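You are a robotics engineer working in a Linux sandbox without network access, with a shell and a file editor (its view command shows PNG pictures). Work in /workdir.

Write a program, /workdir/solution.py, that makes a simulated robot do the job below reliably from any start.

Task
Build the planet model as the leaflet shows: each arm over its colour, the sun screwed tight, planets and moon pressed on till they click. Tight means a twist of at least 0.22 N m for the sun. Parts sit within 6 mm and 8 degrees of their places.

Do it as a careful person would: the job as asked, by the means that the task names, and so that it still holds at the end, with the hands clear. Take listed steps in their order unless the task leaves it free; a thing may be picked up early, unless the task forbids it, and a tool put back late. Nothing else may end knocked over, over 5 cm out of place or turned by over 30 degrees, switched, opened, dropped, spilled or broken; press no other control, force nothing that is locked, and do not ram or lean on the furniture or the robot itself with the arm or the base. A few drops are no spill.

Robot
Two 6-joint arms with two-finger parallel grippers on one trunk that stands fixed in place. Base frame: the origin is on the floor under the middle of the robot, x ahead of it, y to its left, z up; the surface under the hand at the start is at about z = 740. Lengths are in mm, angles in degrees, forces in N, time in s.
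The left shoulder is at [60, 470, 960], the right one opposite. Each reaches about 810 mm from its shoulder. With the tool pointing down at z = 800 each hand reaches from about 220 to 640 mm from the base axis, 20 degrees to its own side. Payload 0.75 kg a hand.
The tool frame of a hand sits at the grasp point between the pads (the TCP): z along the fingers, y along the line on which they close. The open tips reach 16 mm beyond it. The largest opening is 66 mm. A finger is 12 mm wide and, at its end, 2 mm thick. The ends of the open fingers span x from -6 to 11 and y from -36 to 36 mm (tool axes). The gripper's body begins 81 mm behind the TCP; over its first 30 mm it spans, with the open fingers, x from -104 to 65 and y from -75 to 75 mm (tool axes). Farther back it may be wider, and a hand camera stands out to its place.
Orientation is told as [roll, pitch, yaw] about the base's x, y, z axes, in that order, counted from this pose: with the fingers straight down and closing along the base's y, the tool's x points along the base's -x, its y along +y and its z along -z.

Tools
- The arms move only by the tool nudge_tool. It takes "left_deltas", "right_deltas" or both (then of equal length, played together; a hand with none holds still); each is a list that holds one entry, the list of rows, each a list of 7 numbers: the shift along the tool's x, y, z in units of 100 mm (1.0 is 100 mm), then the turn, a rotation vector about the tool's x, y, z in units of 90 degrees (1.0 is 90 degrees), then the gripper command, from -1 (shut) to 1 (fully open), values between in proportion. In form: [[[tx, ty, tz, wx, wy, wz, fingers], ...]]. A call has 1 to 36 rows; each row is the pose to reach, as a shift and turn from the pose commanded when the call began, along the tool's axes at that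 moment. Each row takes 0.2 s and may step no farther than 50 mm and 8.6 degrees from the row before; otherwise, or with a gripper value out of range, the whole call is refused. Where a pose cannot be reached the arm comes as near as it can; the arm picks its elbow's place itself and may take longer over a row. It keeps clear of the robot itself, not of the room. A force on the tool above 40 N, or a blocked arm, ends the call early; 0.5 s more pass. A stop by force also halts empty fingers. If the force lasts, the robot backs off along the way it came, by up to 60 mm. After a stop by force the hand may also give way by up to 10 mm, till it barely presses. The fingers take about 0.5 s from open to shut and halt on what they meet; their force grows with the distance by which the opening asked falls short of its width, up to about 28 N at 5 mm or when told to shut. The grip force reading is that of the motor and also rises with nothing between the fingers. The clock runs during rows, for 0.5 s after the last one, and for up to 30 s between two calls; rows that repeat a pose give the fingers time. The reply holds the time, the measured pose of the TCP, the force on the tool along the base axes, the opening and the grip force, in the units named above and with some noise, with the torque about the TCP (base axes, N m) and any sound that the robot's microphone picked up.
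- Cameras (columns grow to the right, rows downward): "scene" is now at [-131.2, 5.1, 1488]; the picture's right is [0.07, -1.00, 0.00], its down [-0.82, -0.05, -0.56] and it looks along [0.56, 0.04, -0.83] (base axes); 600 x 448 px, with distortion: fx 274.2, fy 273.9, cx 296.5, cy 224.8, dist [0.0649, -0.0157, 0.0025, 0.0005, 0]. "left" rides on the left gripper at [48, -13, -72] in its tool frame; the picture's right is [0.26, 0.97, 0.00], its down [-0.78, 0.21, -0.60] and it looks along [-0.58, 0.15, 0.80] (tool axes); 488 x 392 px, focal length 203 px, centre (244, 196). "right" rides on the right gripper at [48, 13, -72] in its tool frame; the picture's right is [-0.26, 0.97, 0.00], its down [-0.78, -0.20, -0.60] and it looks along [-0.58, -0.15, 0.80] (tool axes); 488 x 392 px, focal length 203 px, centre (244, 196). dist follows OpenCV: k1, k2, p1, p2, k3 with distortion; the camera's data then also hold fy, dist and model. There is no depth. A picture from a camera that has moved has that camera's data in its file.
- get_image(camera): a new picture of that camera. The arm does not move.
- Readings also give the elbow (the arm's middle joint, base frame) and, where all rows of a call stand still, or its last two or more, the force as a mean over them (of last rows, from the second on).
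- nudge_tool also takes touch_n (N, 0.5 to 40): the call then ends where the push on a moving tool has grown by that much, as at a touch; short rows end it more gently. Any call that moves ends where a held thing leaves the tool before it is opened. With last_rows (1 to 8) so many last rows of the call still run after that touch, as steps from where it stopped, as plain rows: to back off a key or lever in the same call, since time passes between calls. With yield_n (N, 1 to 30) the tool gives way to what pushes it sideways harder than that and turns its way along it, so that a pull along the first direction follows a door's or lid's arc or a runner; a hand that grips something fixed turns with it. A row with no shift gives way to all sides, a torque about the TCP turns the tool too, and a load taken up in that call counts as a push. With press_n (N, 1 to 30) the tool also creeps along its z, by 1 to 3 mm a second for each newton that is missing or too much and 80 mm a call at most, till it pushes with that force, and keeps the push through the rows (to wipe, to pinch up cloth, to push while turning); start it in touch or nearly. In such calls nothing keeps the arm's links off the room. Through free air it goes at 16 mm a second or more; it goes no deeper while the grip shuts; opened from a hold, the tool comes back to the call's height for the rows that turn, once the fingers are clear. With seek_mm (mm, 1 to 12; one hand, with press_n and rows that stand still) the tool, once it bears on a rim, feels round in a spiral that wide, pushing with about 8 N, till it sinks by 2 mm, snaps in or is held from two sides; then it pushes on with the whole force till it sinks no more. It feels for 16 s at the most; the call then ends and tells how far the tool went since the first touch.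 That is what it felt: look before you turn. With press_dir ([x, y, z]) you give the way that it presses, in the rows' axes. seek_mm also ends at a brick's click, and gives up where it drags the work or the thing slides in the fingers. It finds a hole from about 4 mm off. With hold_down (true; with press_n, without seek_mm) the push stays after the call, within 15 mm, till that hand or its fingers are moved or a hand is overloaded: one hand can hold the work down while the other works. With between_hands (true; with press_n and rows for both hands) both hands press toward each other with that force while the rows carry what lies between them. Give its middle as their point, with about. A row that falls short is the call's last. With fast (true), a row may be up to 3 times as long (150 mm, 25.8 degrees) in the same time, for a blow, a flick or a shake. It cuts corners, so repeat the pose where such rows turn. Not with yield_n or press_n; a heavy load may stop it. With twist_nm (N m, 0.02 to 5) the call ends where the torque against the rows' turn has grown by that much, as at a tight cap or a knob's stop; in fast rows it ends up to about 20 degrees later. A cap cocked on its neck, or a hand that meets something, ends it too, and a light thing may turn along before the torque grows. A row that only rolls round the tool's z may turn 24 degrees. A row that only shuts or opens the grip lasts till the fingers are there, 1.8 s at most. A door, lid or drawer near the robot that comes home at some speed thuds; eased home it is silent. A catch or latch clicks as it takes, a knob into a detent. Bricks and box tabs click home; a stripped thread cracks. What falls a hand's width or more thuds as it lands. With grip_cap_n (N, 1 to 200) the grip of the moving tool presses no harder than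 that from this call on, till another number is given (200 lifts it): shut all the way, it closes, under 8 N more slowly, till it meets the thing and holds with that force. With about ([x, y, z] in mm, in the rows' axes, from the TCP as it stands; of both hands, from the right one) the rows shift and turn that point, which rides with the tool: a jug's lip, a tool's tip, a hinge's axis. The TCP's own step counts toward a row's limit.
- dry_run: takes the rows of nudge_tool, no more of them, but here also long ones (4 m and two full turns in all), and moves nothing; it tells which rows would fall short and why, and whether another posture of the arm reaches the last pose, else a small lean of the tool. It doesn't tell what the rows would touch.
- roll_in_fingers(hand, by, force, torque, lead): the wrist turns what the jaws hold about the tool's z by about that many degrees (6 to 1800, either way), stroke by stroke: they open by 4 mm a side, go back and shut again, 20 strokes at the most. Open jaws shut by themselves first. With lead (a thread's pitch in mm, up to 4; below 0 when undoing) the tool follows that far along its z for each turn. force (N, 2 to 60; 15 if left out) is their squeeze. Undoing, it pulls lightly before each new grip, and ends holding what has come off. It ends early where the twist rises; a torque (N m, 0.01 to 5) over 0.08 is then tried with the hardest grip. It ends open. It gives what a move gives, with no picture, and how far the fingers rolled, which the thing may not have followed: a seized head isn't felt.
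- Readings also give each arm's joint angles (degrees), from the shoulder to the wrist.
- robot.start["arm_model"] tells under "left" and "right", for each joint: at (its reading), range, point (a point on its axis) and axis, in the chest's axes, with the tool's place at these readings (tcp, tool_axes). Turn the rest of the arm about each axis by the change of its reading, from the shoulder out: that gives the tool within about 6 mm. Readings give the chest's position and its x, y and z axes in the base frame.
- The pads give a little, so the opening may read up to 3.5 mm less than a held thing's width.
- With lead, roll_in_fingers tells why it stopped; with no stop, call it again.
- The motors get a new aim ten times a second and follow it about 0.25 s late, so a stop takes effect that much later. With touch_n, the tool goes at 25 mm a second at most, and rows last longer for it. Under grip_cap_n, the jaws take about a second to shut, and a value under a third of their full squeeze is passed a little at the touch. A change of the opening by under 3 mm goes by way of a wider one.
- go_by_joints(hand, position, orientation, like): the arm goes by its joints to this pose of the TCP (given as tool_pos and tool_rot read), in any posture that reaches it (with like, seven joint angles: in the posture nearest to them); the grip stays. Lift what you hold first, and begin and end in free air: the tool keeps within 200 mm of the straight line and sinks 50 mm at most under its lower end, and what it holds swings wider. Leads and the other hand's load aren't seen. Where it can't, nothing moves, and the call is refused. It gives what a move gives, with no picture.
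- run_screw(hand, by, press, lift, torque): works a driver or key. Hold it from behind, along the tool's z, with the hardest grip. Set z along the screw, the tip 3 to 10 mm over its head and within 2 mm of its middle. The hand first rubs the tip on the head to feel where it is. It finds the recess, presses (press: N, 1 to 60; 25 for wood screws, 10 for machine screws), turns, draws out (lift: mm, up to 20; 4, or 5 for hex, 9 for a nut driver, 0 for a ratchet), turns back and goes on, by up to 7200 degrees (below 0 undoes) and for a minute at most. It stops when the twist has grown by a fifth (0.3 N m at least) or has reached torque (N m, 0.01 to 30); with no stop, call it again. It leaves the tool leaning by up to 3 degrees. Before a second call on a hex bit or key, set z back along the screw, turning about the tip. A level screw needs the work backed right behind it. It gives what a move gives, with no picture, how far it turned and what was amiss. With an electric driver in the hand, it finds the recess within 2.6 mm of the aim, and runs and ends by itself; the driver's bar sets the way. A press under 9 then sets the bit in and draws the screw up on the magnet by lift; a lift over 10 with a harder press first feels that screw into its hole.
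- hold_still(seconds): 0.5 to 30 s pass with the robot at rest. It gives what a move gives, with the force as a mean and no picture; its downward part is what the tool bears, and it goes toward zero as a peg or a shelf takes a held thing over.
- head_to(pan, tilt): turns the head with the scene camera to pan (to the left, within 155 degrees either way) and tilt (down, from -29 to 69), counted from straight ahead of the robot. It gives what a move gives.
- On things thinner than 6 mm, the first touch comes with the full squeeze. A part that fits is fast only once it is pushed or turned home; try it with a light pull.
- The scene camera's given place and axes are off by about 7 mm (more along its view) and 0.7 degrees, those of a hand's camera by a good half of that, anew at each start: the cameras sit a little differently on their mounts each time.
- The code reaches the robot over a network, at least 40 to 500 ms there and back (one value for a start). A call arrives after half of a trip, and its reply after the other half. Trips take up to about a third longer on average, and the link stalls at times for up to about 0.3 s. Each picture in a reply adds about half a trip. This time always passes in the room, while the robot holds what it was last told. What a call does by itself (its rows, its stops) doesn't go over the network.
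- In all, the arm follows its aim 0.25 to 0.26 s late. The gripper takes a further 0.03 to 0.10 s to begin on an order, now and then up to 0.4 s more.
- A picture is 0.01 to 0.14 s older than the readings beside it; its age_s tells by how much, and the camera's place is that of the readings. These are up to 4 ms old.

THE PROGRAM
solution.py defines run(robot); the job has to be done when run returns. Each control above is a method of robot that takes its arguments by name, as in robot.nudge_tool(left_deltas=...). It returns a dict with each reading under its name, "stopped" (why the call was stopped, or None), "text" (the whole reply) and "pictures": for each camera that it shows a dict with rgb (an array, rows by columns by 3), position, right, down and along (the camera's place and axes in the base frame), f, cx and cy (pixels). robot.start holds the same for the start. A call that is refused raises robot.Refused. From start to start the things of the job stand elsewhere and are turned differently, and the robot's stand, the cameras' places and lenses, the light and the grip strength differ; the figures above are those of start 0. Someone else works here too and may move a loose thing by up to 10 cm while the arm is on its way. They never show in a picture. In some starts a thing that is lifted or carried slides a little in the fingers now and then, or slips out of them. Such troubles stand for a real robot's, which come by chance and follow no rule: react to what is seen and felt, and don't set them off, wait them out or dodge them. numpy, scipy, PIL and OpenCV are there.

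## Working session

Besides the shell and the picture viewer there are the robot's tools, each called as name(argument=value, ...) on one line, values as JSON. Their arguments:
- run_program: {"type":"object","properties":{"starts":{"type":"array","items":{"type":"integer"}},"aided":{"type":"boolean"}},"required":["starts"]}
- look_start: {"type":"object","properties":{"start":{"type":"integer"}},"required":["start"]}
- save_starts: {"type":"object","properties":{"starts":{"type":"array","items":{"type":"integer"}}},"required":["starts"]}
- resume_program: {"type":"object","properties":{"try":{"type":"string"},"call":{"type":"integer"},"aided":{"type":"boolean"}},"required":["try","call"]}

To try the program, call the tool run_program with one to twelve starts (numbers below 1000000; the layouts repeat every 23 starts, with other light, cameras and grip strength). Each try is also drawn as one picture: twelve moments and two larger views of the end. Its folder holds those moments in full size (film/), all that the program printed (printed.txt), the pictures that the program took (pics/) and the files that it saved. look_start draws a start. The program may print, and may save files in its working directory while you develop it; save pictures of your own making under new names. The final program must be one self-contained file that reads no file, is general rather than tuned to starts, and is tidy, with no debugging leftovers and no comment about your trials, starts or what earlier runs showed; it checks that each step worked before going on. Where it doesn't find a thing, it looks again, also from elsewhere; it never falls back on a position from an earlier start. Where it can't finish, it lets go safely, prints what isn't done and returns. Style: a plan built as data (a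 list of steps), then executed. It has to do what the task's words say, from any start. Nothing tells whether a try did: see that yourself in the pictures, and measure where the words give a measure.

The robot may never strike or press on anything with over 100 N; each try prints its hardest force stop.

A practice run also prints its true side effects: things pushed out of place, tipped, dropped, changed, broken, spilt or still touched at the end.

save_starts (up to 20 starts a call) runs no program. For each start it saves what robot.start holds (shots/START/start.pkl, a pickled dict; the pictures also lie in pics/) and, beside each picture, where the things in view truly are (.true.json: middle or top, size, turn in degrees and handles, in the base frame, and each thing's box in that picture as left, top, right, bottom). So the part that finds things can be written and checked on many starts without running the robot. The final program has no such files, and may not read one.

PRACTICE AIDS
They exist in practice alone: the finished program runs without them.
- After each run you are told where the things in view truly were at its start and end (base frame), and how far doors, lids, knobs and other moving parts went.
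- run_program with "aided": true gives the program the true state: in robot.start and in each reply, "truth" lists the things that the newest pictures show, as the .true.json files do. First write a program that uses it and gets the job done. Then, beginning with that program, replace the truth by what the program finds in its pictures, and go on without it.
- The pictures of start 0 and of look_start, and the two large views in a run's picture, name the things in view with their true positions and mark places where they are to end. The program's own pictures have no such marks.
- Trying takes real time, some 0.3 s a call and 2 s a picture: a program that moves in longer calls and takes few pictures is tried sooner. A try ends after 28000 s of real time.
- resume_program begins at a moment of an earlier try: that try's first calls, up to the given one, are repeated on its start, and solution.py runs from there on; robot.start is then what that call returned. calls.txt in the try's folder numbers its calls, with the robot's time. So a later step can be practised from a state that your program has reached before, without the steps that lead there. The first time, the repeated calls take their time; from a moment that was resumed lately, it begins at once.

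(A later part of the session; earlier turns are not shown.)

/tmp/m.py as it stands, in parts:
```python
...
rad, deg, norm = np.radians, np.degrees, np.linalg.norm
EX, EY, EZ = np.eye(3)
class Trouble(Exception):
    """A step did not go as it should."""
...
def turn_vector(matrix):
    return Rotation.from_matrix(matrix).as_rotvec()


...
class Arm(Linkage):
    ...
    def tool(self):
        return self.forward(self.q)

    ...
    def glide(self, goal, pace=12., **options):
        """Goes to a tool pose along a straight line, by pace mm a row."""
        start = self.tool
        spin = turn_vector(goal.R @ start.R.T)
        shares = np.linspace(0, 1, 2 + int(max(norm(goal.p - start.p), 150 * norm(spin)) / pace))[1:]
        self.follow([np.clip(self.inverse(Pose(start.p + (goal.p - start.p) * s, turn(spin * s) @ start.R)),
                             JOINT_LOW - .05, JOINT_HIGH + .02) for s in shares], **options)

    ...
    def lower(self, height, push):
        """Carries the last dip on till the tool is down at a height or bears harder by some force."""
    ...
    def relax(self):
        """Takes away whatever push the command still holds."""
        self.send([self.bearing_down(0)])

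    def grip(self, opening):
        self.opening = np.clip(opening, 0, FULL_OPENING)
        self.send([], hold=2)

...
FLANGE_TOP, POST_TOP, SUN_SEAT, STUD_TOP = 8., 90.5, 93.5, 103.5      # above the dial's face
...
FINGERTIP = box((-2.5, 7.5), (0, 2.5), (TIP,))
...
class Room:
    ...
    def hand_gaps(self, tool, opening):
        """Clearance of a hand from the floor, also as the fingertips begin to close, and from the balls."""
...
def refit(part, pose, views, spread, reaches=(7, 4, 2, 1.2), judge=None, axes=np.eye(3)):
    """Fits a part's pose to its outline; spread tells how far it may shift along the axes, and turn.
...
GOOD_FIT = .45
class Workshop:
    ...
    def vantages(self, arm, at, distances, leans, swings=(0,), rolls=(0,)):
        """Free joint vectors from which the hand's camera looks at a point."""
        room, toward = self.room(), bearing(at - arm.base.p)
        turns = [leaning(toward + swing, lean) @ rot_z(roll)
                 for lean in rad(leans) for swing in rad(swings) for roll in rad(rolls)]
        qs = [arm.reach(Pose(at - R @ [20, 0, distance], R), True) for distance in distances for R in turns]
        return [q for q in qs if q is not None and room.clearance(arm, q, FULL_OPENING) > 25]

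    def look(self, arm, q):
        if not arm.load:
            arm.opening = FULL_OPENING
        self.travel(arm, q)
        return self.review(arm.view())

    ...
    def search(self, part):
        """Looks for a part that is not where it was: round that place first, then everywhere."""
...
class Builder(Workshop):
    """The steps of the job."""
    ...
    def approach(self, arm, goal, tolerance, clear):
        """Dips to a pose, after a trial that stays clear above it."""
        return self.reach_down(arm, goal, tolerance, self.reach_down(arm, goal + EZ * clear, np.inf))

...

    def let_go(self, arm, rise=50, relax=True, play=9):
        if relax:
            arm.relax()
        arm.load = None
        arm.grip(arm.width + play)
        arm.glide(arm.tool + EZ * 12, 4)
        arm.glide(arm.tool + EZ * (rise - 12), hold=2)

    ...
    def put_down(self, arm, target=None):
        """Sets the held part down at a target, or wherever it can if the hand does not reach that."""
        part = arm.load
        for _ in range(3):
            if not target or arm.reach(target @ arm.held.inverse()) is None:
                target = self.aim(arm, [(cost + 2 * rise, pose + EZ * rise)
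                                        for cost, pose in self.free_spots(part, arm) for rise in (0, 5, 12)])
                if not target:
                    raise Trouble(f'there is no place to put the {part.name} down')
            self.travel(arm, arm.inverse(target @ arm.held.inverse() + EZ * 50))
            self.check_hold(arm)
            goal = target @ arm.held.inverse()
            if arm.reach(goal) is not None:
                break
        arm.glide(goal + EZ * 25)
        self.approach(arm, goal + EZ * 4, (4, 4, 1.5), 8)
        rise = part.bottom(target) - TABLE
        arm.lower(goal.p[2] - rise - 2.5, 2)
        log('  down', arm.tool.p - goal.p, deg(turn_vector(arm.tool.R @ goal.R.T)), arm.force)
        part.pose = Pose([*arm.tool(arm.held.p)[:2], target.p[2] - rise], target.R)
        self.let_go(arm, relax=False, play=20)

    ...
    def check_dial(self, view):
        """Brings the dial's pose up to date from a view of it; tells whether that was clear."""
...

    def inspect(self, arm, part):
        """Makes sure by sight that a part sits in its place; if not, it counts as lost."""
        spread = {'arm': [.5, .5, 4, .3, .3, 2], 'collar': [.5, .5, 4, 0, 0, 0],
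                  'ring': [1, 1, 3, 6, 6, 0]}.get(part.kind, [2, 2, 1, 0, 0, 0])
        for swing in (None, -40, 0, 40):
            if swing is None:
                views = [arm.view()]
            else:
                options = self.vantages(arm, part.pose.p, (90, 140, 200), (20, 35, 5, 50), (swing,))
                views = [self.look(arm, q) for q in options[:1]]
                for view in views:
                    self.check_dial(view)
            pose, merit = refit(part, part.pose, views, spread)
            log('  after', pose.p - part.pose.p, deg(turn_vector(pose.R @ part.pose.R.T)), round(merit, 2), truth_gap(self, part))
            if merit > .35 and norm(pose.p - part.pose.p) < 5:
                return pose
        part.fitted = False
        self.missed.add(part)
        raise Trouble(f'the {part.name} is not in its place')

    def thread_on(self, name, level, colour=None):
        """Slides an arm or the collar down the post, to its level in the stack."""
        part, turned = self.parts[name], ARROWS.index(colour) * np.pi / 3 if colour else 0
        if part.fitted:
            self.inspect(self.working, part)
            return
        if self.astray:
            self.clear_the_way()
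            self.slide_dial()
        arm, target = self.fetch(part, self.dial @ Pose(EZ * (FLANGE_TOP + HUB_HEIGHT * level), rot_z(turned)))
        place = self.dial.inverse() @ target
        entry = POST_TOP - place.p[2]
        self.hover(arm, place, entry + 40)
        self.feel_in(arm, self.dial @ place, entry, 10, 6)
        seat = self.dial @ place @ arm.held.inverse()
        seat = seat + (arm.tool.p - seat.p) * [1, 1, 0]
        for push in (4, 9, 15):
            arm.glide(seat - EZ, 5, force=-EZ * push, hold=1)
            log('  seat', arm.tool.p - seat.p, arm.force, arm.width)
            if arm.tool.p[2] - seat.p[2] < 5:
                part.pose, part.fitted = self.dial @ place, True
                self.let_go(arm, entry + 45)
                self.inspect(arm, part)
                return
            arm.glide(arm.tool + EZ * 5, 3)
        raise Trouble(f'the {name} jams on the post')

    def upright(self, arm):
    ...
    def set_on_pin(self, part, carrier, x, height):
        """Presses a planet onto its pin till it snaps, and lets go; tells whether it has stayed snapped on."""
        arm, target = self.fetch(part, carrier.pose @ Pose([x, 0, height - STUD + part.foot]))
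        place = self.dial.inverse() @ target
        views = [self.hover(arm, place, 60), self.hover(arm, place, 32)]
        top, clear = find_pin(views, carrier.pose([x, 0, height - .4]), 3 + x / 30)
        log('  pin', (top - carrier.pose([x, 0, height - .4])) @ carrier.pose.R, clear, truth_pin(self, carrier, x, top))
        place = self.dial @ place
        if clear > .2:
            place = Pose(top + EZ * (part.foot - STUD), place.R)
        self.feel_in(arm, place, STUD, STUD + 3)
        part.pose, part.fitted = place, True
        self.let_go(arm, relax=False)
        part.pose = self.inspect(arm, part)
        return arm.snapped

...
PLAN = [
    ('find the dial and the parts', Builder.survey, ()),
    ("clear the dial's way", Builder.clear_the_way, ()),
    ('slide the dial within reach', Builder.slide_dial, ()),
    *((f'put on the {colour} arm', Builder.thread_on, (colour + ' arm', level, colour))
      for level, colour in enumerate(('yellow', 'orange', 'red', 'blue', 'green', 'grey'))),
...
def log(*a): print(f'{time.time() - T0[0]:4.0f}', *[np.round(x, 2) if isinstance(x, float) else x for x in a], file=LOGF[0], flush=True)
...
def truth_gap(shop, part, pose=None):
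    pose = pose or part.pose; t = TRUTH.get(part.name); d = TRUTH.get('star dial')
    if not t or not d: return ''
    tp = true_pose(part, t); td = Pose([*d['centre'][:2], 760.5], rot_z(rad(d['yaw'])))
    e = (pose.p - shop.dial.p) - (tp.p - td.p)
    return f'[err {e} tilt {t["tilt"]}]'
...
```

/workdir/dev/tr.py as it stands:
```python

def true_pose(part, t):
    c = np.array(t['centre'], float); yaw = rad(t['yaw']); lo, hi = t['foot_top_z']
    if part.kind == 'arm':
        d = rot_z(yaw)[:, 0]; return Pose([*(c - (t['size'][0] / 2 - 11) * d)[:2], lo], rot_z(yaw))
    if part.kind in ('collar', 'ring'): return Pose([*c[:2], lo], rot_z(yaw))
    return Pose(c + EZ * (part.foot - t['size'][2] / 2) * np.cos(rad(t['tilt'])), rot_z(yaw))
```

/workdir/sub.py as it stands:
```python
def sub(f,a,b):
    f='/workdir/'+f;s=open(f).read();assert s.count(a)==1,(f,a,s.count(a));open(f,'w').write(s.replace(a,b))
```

View /workdir/v/a.png

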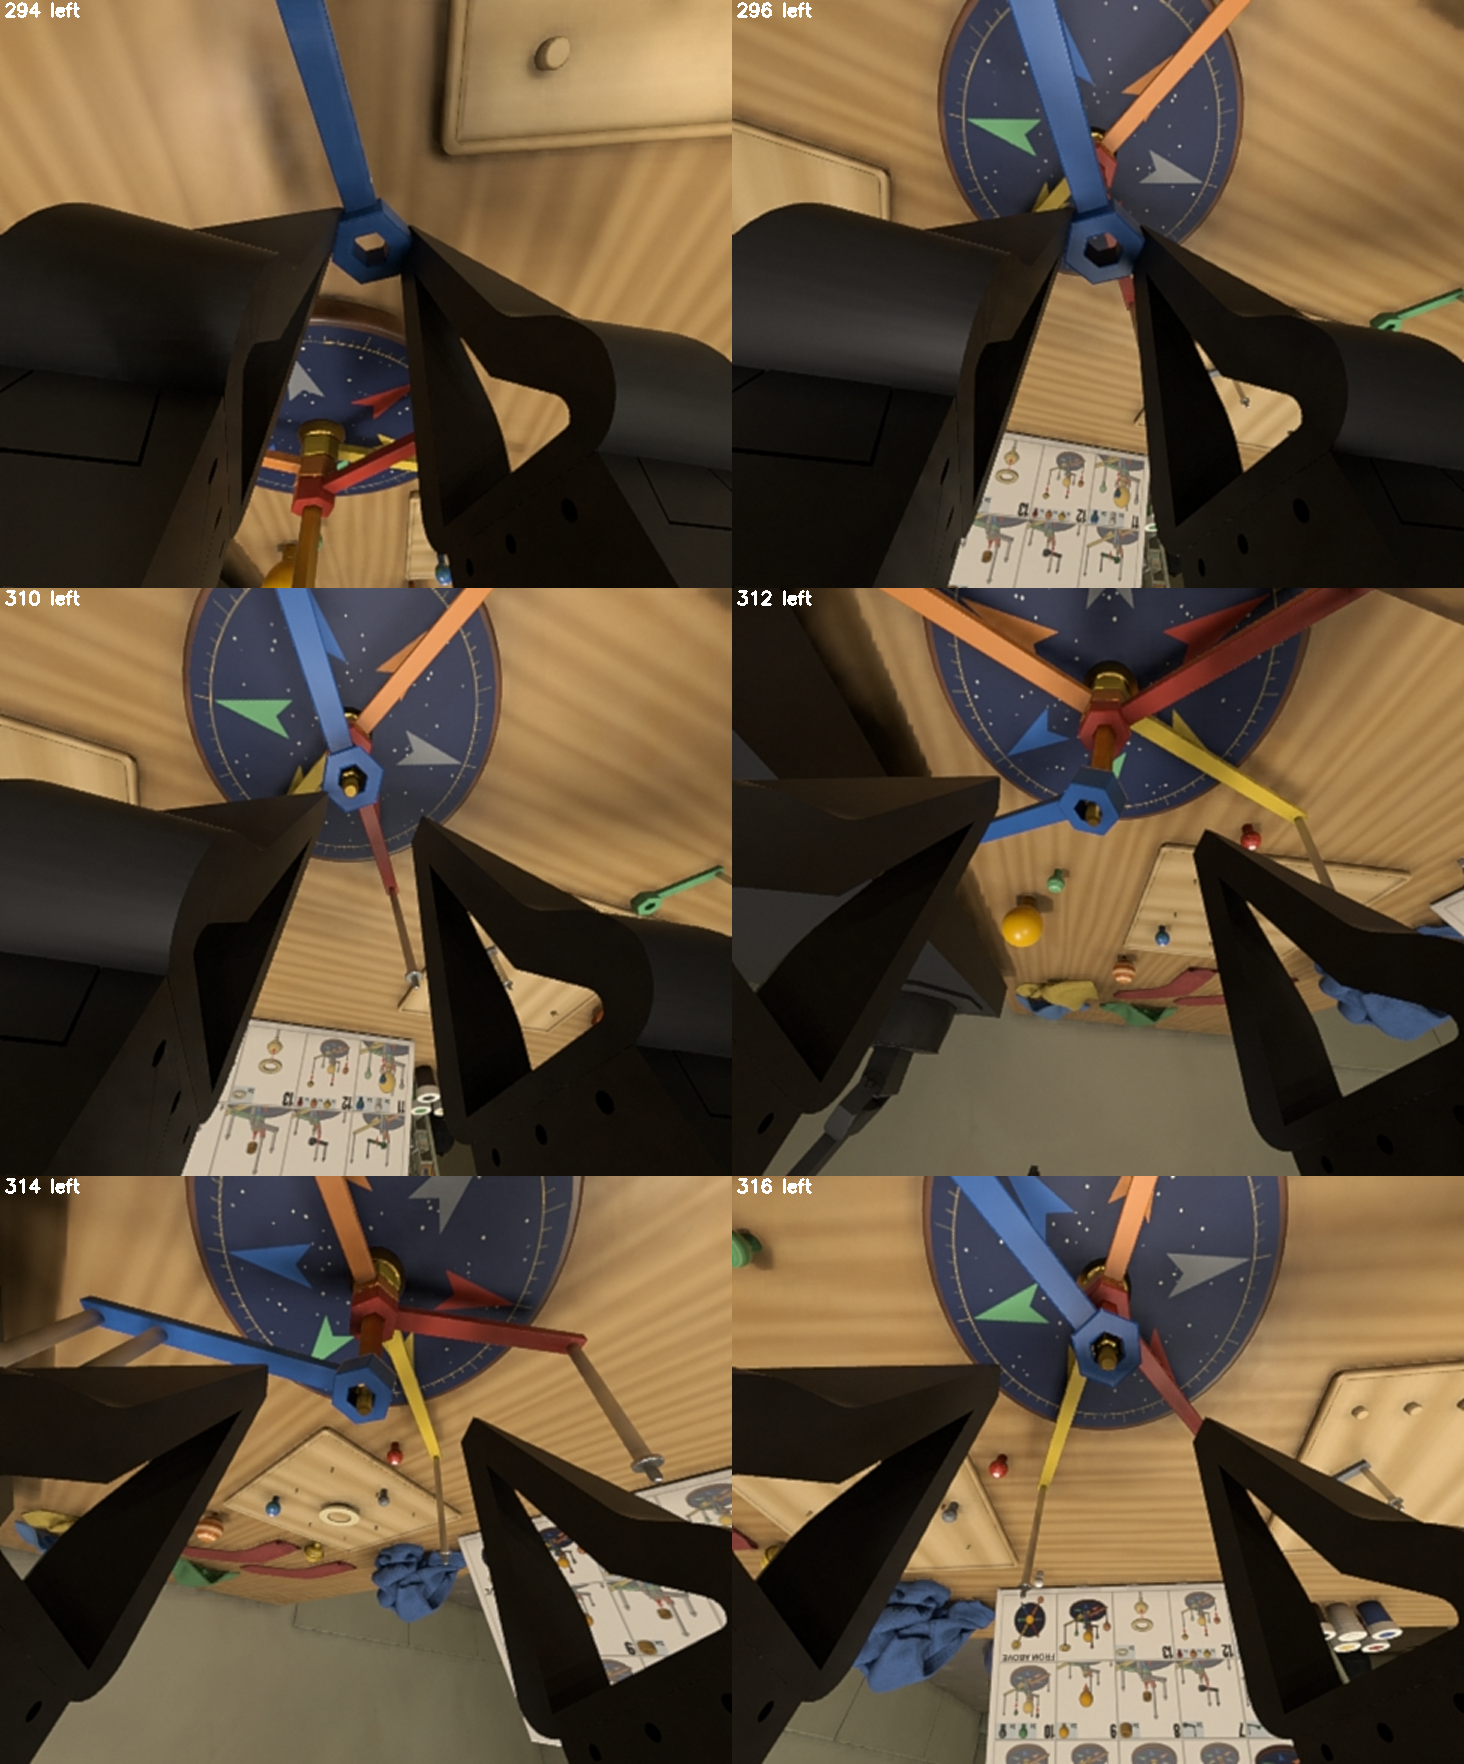

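```bash
cd /workdir; python3 - <<'E'
import glob,re,collections
import numpy as np
M=collections.defaultdict(list)
for f in sorted(glob.glob('runs/03[6-9]_*/log.txt')+glob.glob('runs/04[12]_*/log.txt')):
    name=None;seat=False
    for l in open(f):
        m=re.search(r' plan (\w+(?: \w+)?) (left|right)',l)
        if m: name=m.group(1)
        if '  seat ' in l: seat=True
        if '  after ' in l and seat:
            seat=False;b=re.findall(r'\[([^\]]*)\]',l);M[name].append((float(l.split(']')[-1]),float(b[0].split()[2])))
for k,v in M.items():
    v=np.array(v);print(k,len(v),np.sort(v[:,0])[:6],np.median(v[:,0]),'dz',np.sort(v[:,1])[[0,1,-3,-2,-1]])
E
awk '/plan sun/{f=1} f' runs/042_start240/log.txt | grep -v "   dip\|twist" | head -75 | cut -c1-130
```

```text
yellow arm 48 [0.48 0.5  0.5  0.51 0.52 0.53] 0.565 dz [0.1 0.3 1.8 2.  2.1]
orange arm 48 [0.55 0.56 0.59 0.59 0.6  0.6 ] 0.7 dz [-1.2 -0.2  2.7  3.   3.3]
red arm 48 [0.55 0.55 0.57 0.58 0.59 0.59] 0.64 dz [-0.3 -0.2  1.9  2.1  2.9]
blue arm 48 [0.32 0.49 0.52 0.53 0.54 0.54] 0.62 dz [-3.2 -1.3  2.   2.3  4.6]
green arm 47 [0.52 0.55 0.56 0.58 0.58 0.6 ] 0.67 dz [-1.2 -1.   1.4  1.6  1.8]
grey arm 47 [0.54 0.56 0.56 0.56 0.57 0.57] 0.61 dz [-0.6 -0.6  1.3  1.4  1.7]
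brass collar 47 [0.46 0.47 0.49 0.5  0.5  0.51] 0.65 dz [-3.4 -2.6  0.2  0.4  0.7]
 986 plan sun right 0.5 [-3. 51. 61. -1. 68. 27.] [60. 38. 64. -1. 79. -6.] lean 0
 996   seen [-0.2  0.3 -1. ] [0. 0.] 0.89 
1004   grip 50.5 [-1.   0.7  6.7] [-0.8  0.7  6.3] [ 2.6 -0.3  8.1]
1009   held [-0.2  0.2 -0.2] [-0.  0.  0.] 0.78 
1017   held [ 0.1 -0.  -0.1] [ 0.  0. -0.] 0.75 
1017   dial 61 [-0.   0.1  0. ] 0.05
1035      lower 8.77 [-0.9 -0.9  1.2] False
1036      lower 6.55 [ 1.2  3.7 10.8] False
1039      push [-0.   1.4  0.6] [-1.1 -2.2 10. ] False
1039    peck [0. 0.] [-0.   1.4  0.6] [-1.1 -2.2 10. ] False 
1040   held [ 0.1  0.  -0.1] [ 0.  0. -0.] 0.81 
1044   held [ 0.1  0.1 -0.1] [ 0.  0. -0.] 0.81 
1053      lower 7.63 [0.2 0.9 1.1] False
1055      lower 6.51 [0.8 1.6 8.8] False
1059      push [ 0.4 -0.3  0.4] [ 1.3  2.3 13.1] False
1059    peck [-1.  0.] [ 0.4 -0.3  0.4] [ 1.3  2.3 13.1] False 
1060   held [ 0.   0.  -0.1] [ 0.  0. -0.] 0.79 
1064   held [ 0.1 -0.  -0.1] [ 0.  0. -0.] 0.78 
1075      lower 7.99 [0.7 2.2 2.1] False
1077      lower 6.76 [0.8 2.3 9.4] False
1080      push [1.3 0.9 0.8] [-2.9 -4.1  5.7] False
1080    peck [1.2 0. ] [1.3 0.9 0.8] [-2.9 -4.1  5.7] False 
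1081   held [ 0.  -0.  -0.1] [ 0.  0. -0.] 0.79 
1085   held [ 0.   0.  -0.1] [ 0.  0. -0.] 0.79 
1094      lower 7.25 [-0.7 -0.9  0.4] False
1096      lower 7.05 [-1.2 -0.6  6.6] False
1100      push [ 0.4 -0.4  0.9] [-2.2 -3.8  9.8] False
1100    peck [ 0.  -1.5] [ 0.4 -0.4  0.9] [-2.2 -3.8  9.8] False 
1101   held [ 0.  0. -0.] [ 0.  0. -0.] 0.79 
1105   held [-0.  0. -0.] [ 0.  0. -0.] 0.78 
1108      lower 8.1 [1.1 2.2 1.1] False
1110      lower 6.9 [ 1.1  1.7 11.4] False
1114      push [0.4 0.1 1. ] [ 1.8  2.8 14.9] False
1114    peck [0.  1.5] [0.4 0.1 1. ] [ 1.8  2.8 14.9] False 
1115   held [ 0.  0. -0.] [ 0.  0. -0.] 0.79 
1119   held [ 0. -0. -0.] [ 0.  0. -0.] 0.79 
1129      lower 8.51 [0.7 1.4 1.9] False
1131      lower 7.39 [-0.1  2.3  6.4] False
1135      push [0.1 0.3 1.4] [-0.3  1.2 11.7] False
1135    peck [-1.8 -0.8] [0.1 0.3 1.4] [-0.3  1.2 11.7] False 
1136   held [ 0. -0. -0.] [ 0.  0. -0.] 0.76 
1140   held [ 0.  0. -0.] [ 0.  0. -0.] 0.78 
1153      lower 7.91 [0.4 1.2 0.8] False
1155      lower 7.08 [ 1.8  4.5 11.6] False
1158      push [0.8 0.1 1. ] [ 3.5  5.2 14.7] False
1158    peck [1.5 1.2] [0.8 0.1 1. ] [ 3.5  5.2 14.7] False 
1159   held [ 0.  0. -0.] [-0. -0. -0.] 0.79 
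1163   held [ 0. -0. -0.] [ 0.  0. -0.] 0.79 
1163 TROUBLE the sun does not go on call 468 
1168   held [-0.  -0.1  0. ] [-0. -0.  0.] 0.79 
1181   held [-0.2  0.1  0.1] [ 0.  0. -0.] 0.81 
1189      lower 5.07 [2.4 1.9 1.5] False
1191      lower 3.1 [1.2 1.  6.1] False
1191   down [-0.3 -1.1  0.6] [ 0.6  0.3 -0.2] [1.2 1.  6.1]
1194 plan sun right 0.6 [40. 37. 89. -1. 54. 30.] [60. 38. 64. -1. 79. -6.] lean 0
1200   seen [ 0.8  0.8 -0. ] [55.1  0. ] 0.88 
1206   grip 50.4 [ 0.1 -0.2  8.4] [ 0.1 -0.2  8. ] [0.5 0.8 9.6]
1211   held [0.2 0.3 0.1] [ 0.  0. -0.] 0.78 
1219   held [-0.  -0.  -0.1] [-0.  0. -0.] 0.72 
1219   dial 60 [0.3 0.4 0. ] 0.07
1246      lower 10.08 [ 3.2  5.7 -0.9] False
1247      lower 9.71 [ 3.9  6.6 -0.2] False
1249      lower 6.58 [3.6 8.1 0.1] False
1252      lower 5.86 [ 3.3  7.3 -0.5] False
1255      lower 4.07 [2.4 5.9 0.3] False
1260      lower 1.99 [5.5 8.4 3.6] False
1264      lower 1.98 [3.9 7.1 3.5] False
1269      lower 1.78 [3.1 6.6 6.2] False
1273      push [ 0.7 -1.  -4.6] [3.3 5.7 7.8] False
1278      push [ 0.6 -1.  -4.6] [3.1 7.  7.5] False
1283      push [ 0.7 -1.  -4.7] [2.  4.6 9.9] False
1283    peck [0. 0.] [ 0.7 -1.  -4.7] [2.  4.6 9.9] False 
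1285   held [ 0.  -0.1 -0.2] [-0.  0.  0.] 0.77 
1299   stroke 239 0.05 [-0.5 -0.1 10.5] 50.4 
1310   dial 58 [ 0.1 -0.   0. ] -0.03
```

```bash
cd /workdir; awk '/plan red planet/{f=1} f' runs/042_start244/log.txt | grep -v "   dip\|twist\|lower" | head -56 | cut -c1-130; for f in runs/042*/log.txt; do awk '/ stroke /{f=1} f&&/  dial /{printf "%s ", $3} f&&/  after /{print; exit}' $f; done
```

```text
1828 plan red planet right 1.6 [ 34.  28. 113.   9.  34. -48.] [51. 28. 81. -0. 64.  3.] lean 8
1835   seen [ 0.1  0.6 -0.7] [0. 0.] 0.85 
1839   grip 15.7 [ 4.4 -0.2  9.9] [ 4.5 -0.1  9.7] [1.8 1.5 3.8]
1843   held [-0.9 -0.5 -1. ] [ 0.1 -9.9 -0. ] 0.44 
1847   held [0.1 0.  0.1] [ 0.  -0.7 -0. ] 0.45 
1847   dial 67 [ 0.3 -0.6  0. ] 0.05
1849   held [-0. -0. -0.] [ 0.  -0.5 -0. ] 0.42 
1849   dial 55 [ 0.  -0.2  0. ] 0.04
1849   pin [-0.6  0.3  0.2] 0.39 
1866    peck [0. 0.] [-0.7 -0.2 -9.9] [0.8 1.9 6.2] False 
1870   held [0. 0. 0.] [ 0.  -0.5 -0. ] 0.48 
1881    peck [-1.  0.] [ -0.6  -0.8 -10.8] [0.9 2.3 1.8] False 
1885   held [0.  0.1 0. ] [ 0.  -0.2  0. ] 0.48 
1896    peck [1.2 0. ] [-1.8 -0.1 -9.9] [2.2 3.1 4.7] False 
1899   held [-0.  -0.1 -0. ] [ 0.  -0.2 -0. ] 0.48 
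1908    peck [ 0.  -1.5] [ -0.3  -0.3 -10.2] [1.3 3.2 8.1] False 
1912   held [-0.   0.1  0. ] [ 0.  -0.4 -0. ] 0.52 
1924    peck [0.  1.5] [ -0.8  -0.2 -10.1] [1.8 3.7 7.3] False 
1928   held [0. 0. 0.] [ 0.  -0.3 -0. ] 0.52 
1941    peck [-1.8 -0.8] [ -0.4  -0.7 -12.1] [1.7 2.  5.2] False 
1944   held [-0.  0.  0.] [ 0. -0. -0.] 0.48 
1961    peck [1.5 1.2] [-1.9 -0.7 -9.7] [-1.9 -0.7  2.8] False 
1965   held [ 0.  -0.1  0. ] [-0. -0.  0.] 0.48 
1965 TROUBLE the red planet does not go on call 845 
1969   held [-0.  0.  0.] [-0.  0. -0.] 0.48 
1979   held [-0.  -0.2 -0. ] [ 0.   0.3 -0. ] 0.41 
1996   down [ 0.9  0.2 -2.8] [ 1.  -0.1 -1. ] [2.2 1.1 8.5]
2000 plan red planet right 1.5 [ 41.  28. 113.  12.  36. -73.] [50. 28. 81. -0. 63.  3.] lean 8
2009   seen [ 6.  -2.4 -7.6] [-122.2   75.9] 0.8 
2010 plan red planet right 5.5 [ 28.  30. 120.  60.  34.  53.] [  32.   50.   82.   38.   79. -140.] lean 45
2021   seen [-0.1  0.2 -1. ] [-122.4   76. ] 0.84 
2026   grip 15.1 [ 2.3 -0.3 11.7] [ 2.4 -1.  11.9] [-3.9 -0.7  1.1]
2030   held [0.3 0.  0.2] [ 0.1 -0.5  0.2] 0.62 
2039   held [-0.2  0.  -0.1] [ 0.   0.3 -0. ] 0.72 
2049   down [ 1.3  0.4 -0.7] [ 0.6  0.1 -0.5] [-5.4 -3.4  4.8]
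2052 plan red planet right 1.8 [ 42.  34. 103.  22.  43. -98.] [51. 23. 90. -1. 52.  3.] lean 15
2059   seen [ 1.4 -0.4 -0.6] [138.6   0. ] 0.85 
2063   grip 15.5 [ 2.8 -0.2 11.1] [ 2.6  0.3 10.7] [ 0.2  0.  10.2]
2067   held [-0.1  0.2 -0. ] [ 0.1  0.1 -0. ] 0.52 
2071   held [ 0.3 -0.   0.2] [ 0.  -0.7 -0. ] 0.64 
2071   dial 51 [0.2 0.2 0. ] 0.06
2074   held [ 0. -0.  0.] [ 0.1 -0.5 -0. ] 0.64 
2074   dial 57 [-0.4  0.   0. ] -0.04
2074   pin [-0.3  0.9  0. ] 0.53 
2091    peck [0. 0.] [ 0.8 -0.2 -7.8] [ 0.4 -1.2 12.9] True 
2096   after [-0.1 -0.2 -0.3] [0. 0. 0.] 0.72 
2096 CHECKPOINT step 17 call 916
2096 plan planet ring right 0.9 [ 26.  46.  77.   0.  58. -19.] [ 60.  12. 106.   0.  63.  15.] lean 0
2101   seen [-4.7  0.5  0.4] [0. 0.] 0.91 
2106   grip 55.0 [ 1.5 -0.9 12.3] [ 0.9 -0.6 12. ] [-3.3 -0.9  1.1]
2110   held [0.5 0.2 0.2] [-0.1 -0.1  0. ] 0.45 
2115   held [-0.4 -0.1 -0.2] [-0.3  1.5  0. ] 0.61 
2115   dial 20 [-4.4  2.9  0. ] 3.89
2119   held [ 0.2 -0.   0.1] [-0.1 -0.9  0. ] 0.6 
2119   dial 24 [ 0. -1.  0.] 0.06
2119   planet [-0.5  0.6 -0. ] 0.28 
71 71 68 69 70 70 72 71 69 1464   after [ 0.2 -0.4  0.2] [0. 0. 0.] 0.8 
66 65 63 64 64 65 63 67 66 1478   after [ 0.8 -1.   0.3] [0. 0. 0.] 0.79 
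63 63 62 62 64 68 65 66 63 1441   after [ 0.4 -0.6  0.3] [0. 0. 0.] 0.79 
58 56 58 55 56 59 57 56 58 1723   after [ 0.2 -0.7  0.4] [0. 0. 0.] 0.77 
54 52 53 50 50 49 49 51 51 1389   after [ 0.4 -0.7  0.3] [0. 0. 0.] 0.79 
62 64 60 63 66 66 64 65 59 1391   after [ 1.  -1.   0.2] [0. 0. 0.] 0.85 
45 38 43 39 42 42 41 41 39 1440   after [-0.1 -0.   0.4] [0. 0. 0.] 0.83 
```

```bash
cd /workdir; python3 - <<'E'
from sub import sub
B='src/80_build.py'
sub(B, """    def let_go(self, arm, rise=50, relax=True, play=9):
        if relax:
            arm.relax()
        arm.load = None
        arm.grip(arm.width + play)
""", """    def let_go(self, arm, rise=50, relax=True):
        \"\"\"Opens the fingers as far as there is room, so that they drag nothing along, and rises.\"\"\"
        room = self.room(arm.load)
        gaps = {play: np.minimum(room.hand_gaps(arm.tool, arm.width + play), 6) for play in (9, 13, 17, 22)}
        if relax:
            arm.relax()
        arm.load = None
        arm.grip(arm.width + max(play for play in gaps if np.all(gaps[play] > gaps[9] - .5)))
        log('  opened', arm.opening, gaps[9], gaps[22])
""")
sub(B, "self.let_go(arm, relax=False, play=20)", "self.let_go(arm, relax=False)")
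sub(B, """    def inspect(self, arm, part):
        \"\"\"Makes sure by sight that a part sits in its place; if not, it counts as lost.\"\"\"
        spread = {'arm': [.5, .5, 4, .3, .3, 2], 'collar': [.5, .5, 4, 0, 0, 0],
                  'ring': [1, 1, 3, 6, 6, 0]}.get(part.kind, [2, 2, 1, 0, 0, 0])
        for swing in (None, -40, 0, 40):
            if swing is None:
                views = [arm.view()]
            else:
                options = self.vantages(arm, part.pose.p, (90, 140, 200), (20, 35, 5, 50), (swing,))
                views = [self.look(arm, q) for q in options[:1]]
                for view in views:
                    self.check_dial(view)
            pose, merit = refit(part, part.pose, views, spread)
            log('  after', pose.p - part.pose.p, deg(turn_vector(pose.R @ part.pose.R.T)), round(merit, 2), truth_gap(self, part))
            if merit > .35 and norm(pose.p - part.pose.p) < 5:
                return pose
        part.fitted = False
        self.missed.add(part)
        raise Trouble(f'the {part.name} is not in its place')
""", """    def in_place(self, part, view, least=.35):
        \"\"\"The pose in which a view shows a fitted part, if it shows it in its place.\"\"\"
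        spread = {'arm': [.5, .5, 4, .3, .3, 2], 'collar': [.5, .5, 4, 0, 0, 0],
                  'ring': [1, 1, 3, 6, 6, 0]}.get(part.kind, [2, 2, 1, 0, 0, 0])
        pose, merit = refit(part, part.pose, [view], spread)
        log('  after', pose.p - part.pose.p, deg(turn_vector(pose.R @ part.pose.R.T)), round(merit, 2), truth_gap(self, part))
        return pose if merit > least and norm(pose.p - part.pose.p) < 5 else None

    def inspect(self, arm, part):
        \"\"\"Makes sure by sight that a part sits in its place; if not, it counts as lost.\"\"\"
        pose = self.in_place(part, arm.view())
        for swing in (-40, 0, 40):
            options = [] if pose else self.vantages(arm, part.pose.p, (90, 140, 200), (20, 35, 5, 50), (swing,))
            if options:
                view = self.look(arm, options[0])
                self.check_dial(view)
                pose = self.in_place(part, view)
        if not pose:
            part.fitted = False
            self.missed.add(part)
            raise Trouble(f'the {part.name} is not in its place')
        return pose

    def comb(self, arm, part, seat):
        \"\"\"Runs the fingertips down both sides of the post, to bring home a part that has caught on it.\"\"\"
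        level = part.pose(part.hole)[0, 2]
        goal, way = seat + EZ * (level - seat(FINGERTIP)[:, 2].min()), self.dial.p[2] + STUD_TOP - level
        arm.grip(14.5)
        self.approach(arm, goal + EZ * (way + 4), (1.5, .7, 2), 8)
        arm.lower(goal.p[2] + max(way - 15, 0), 3.5)
        arm.glide(goal + (arm.tool.p - goal.p) * [1, 1, 0], 5, force=-4 * EZ, hold=1)
        log('  combed', arm.tool.p - goal.p, arm.force, arm.width)
        self.let_go(arm, way + 35)
""")
sub(B, """                self.let_go(arm, entry + 45)
                self.inspect(arm, part)
                return
""", """                self.let_go(arm, entry + 45)
                if not self.in_place(part, arm.view(), GOOD_FIT):
                    self.comb(arm, part, seat)
                    self.inspect(arm, part)
                return
""")
E
cat > dev/t_force.py <<'E'
# forces the rare troubles, to try the recoveries
_survey, _let_go, _in_place = Builder.survey, Builder.let_go, Builder.in_place
FORCED = {}
def _swap(b):
    _survey(b); m, g = b.parts['white moon'], b.parts['grey planet']; m.pose, g.pose = g.pose, m.pose
    k = int(abs(b.dial.p[0] * 100)) % 2
    FORCED.update(hang={('yellow arm', 'blue arm'), ('red arm', 'green arm')}.__class__((('yellow arm', 'blue arm'), ('orange arm', 'green arm'))[k]), doubt={('grey arm', 'brass collar')[k]})
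    log('FORCED', FORCED)
PLAN[0] = (PLAN[0][0], _swap, ())
def let_go(b, arm, rise=50, relax=True):
    p = arm.load
    if p and p.fitted and p.name in FORCED.get('hang', ()):
        FORCED['hang'].discard(p.name); up = rise - 45 - 11
        arm.glide(arm.tool + EZ * up, 4, hold=2); rise -= up; log('  hung', p.name, up)
    _let_go(b, arm, rise, relax)
def in_place(b, part, view, least=.35):
    r = _in_place(b, part, view, least)
    if part.name in FORCED.get('doubt', ()): FORCED['doubt'].discard(part.name); return None
    return r
Builder.let_go, Builder.in_place = let_go, in_place
E
./build.sh; python3 dev/lint.py /tmp/m.py | grep -v "unused local"; timeout 500 python3 sim.py "[242,243,239]" "range(0,1)" 0.0; for s in 242 243 239; do grep -h "opened" v/sim_${s}_0.txt | awk '{printf "%s ",$3}'; echo; done; grep "opened\| plan " v/sim_243_0.txt | cut -c1-70 | tail -36
```

```text
unused globals ['_', 'heard', 'restore', 'run', 'truth_now']
unused methods []
242 0 7s robot 955s picks 18 maxcost 4.1 {} [] The planet model is built.
243 0 10s robot 930s picks 18 maxcost 8.6 {'green planet': ([644.0, -444.0, 749.0], 6)} [] The planet model is built.
239 0 9s robot 1038s picks 19 maxcost 11.2 {} [] The planet model is built.
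43.6 26.0 43.6 43.6 43.6 43.6 43.6 43.6 39.0 66.0 37.0 37.0 35.0 43.0 61.51 62.0 39.0 66.0 
43.6 43.6 43.6 43.6 43.6 43.6 43.6 44.0 66.0 29.0 42.0 37.0 35.0 43.0 61.51 62.0 39.0 66.0 
43.0 62.0 43.6 43.6 43.6 43.6 43.6 43.6 43.6 44.0 66.0 42.0 37.0 35.0 43.0 61.51 62.0 39.0 66.0 
   8 plan grey arm left 2.1 [-55.  49.  71.   0.  60.  -9.] [-46.  42.
   8   opened 43.6 [-0.2  6. ] [-0.3  6. ]
  10 plan yellow arm left 3.5 [-15.  28. 112.   0.  40. -45.] [-59.  5
  10   opened 43.6 [6. 3.] [6. 3.]
  10 plan orange arm left 3.5 [-31.  34. 101.   0.  45. 119.] [-59.  5
  11   opened 43.6 [6.  3.2] [6. 6.]
  11 plan red arm left 2.9 [-21.  30. 109.   0.  42.   9.] [-59.  52. 
  11   opened 43.6 [6.  3.2] [6. 6.]
  11 plan blue arm left 3.0 [-21.  20. 131.   0.  29.  29.] [-60.  51.
  11   opened 43.6 [6.  3.2] [6. 6.]
  11 plan green arm left 3.1 [ -9.  27. 114.   0.  39.  20.] [-60.  50
  12   opened 43.6 [6.  3.2] [6. 6.]
  12 plan grey arm left 2.5 [-45.  42.  87.   0.  52. -30.] [-59.  50.
  12   opened 43.6 [6.  3.6] [6. 6.]
  12 plan brass collar left 4.4 [-26.  50.  75.  34.  37. -65.] [-69. 
  12   opened 44.0 [6. 2.] [6. 6.]
  12 plan sun right 0.7 [ 20.  56.  51.   0.  73. -55.] [58. 42. 56.  
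  12   opened 66.0 [6. 6.] [6. 6.]
  14 plan green planet right 8.6 [ 13.  56.  64. -35.  56. -88.] [ 12.
  15   opened 29.0 [3.2 6. ] [-12.7   6. ]
  15 plan green planet right 1.3 [ -5.  29. 110.  -9.  36.  55.] [54. 
  15   opened 42.0 [6. 6.] [6. 6.]
  15 plan grey planet right 1.4 [33. 59. 49. -4. 66. 35.] [ 60.  47.  
  15   opened 37.0 [6. 6.] [6. 6.]
  15 plan white moon right 1.8 [ 34.  23. 123.  13.  32. -83.] [65. 18
  16   opened 35.0 [6. 6.] [6. 6.]
  16 plan blue planet right 1.6 [ 16.  40.  86.   9.  53. -94.] [65. 2
  16   opened 43.0 [6. 6.] [6. 6.]
  16 plan yellow planet right 0.8 [11. 41. 85. -4. 47. 28.] [42. 43. 5
  16   opened 61.51 [6. 6.] [6. 6.]
  16 plan orange planet right 1.0 [ 53.  25. 117. -12.  36.  77.] [72.
  17   opened 62.0 [6. 6.] [6. 6.]
  17 plan red planet right 2.2 [ 40.  37.  97. -21.  28.  42.] [53. 47
  17   opened 39.0 [6. 6.] [6. 6.]
  17 plan planet ring right 0.9 [ 25.  42.  85.   4.  47. -23.] [ 41. 
  17   opened 66.0 [6. 6.] [6. 6.]
```

```bash
cd /workdir && cat build.sh && cat dev/t_force.py && wc -l src/*.py && cat final.py
```

```text
#!/bin/bash
cd /workdir
cat src/[1-9]*.py dev/tr.py dev/log.py "$@" > /tmp/m.py
cat src/[1-9]*.py dev/tr.py dev/log.py "$@" dev/rec.py > solution.py
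# forces the rare troubles, to try the recoveries
_survey, _let_go, _in_place = Builder.survey, Builder.let_go, Builder.in_place
FORCED = {}
def _swap(b):
    _survey(b); m, g = b.parts['white moon'], b.parts['grey planet']; m.pose, g.pose = g.pose, m.pose
    k = int(abs(b.dial.p[0] * 100)) % 2
    FORCED.update(hang={('yellow arm', 'blue arm'), ('red arm', 'green arm')}.__class__((('yellow arm', 'blue arm'), ('orange arm', 'green arm'))[k]), doubt={('grey arm', 'brass collar')[k]})
    log('FORCED', FORCED)
PLAN[0] = (PLAN[0][0], _swap, ())
def let_go(b, arm, rise=50, relax=True):
    p = arm.load
    if p and p.fitted and p.name in FORCED.get('hang', ()):
        FORCED['hang'].discard(p.name); up = rise - 45 - 11
        arm.glide(arm.tool + EZ * up, 4, hold=2); rise -= up; log('  hung', p.name, up)
    _let_go(b, arm, rise, relax)
def in_place(b, part, view, least=.35):
    r = _in_place(b, part, view, least)
    if part.name in FORCED.get('doubt', ()): FORCED['doubt'].discard(part.name); return None
    return r
Builder.let_go, Builder.in_place = let_go, in_place
   168 src/10_geometry.py
   189 src/20_arm.py
   206 src/30_view.py
   113 src/40_parts.py
   150 src/50_world.py
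   385 src/55_sight.py
   108 src/60_holds.py
   227 src/70_shop.py
   646 src/80_build.py
    54 src/90_plan.py
  2246 total
# builds the final program: the sources without the development hooks
import ast,glob,re,sys
s=''.join(open(f).read() for f in sorted(glob.glob('/workdir/src/[1-9]*.py')))
lines=s.split('\n');drop=set()
for node in ast.walk(ast.parse(s)):
    if isinstance(node,ast.Expr) and isinstance(node.value,ast.Call) and getattr(node.value.func,'id','') in('log','keep','checkpoint'):
        drop|=set(range(node.lineno-1,node.end_lineno))
s='\n'.join(l for i,l in enumerate(lines) if i not in drop)
for a,b in (("def run(robot, builder=None, first=0):\n    builder = builder or Builder(robot)\n    for k, step in list(enumerate(PLAN))[first:]:","def run(robot):\n    builder = Builder(robot)\n    for k, step in enumerate(PLAN):"),):
    assert s.count(a)==1;s=s.replace(a,b)
ast.parse(s);assert not re.search(r'truth|\blog\(',s.replace('np.log(',''))
open(sys.argv[1],'w').write(s.rstrip()+'\n')
```

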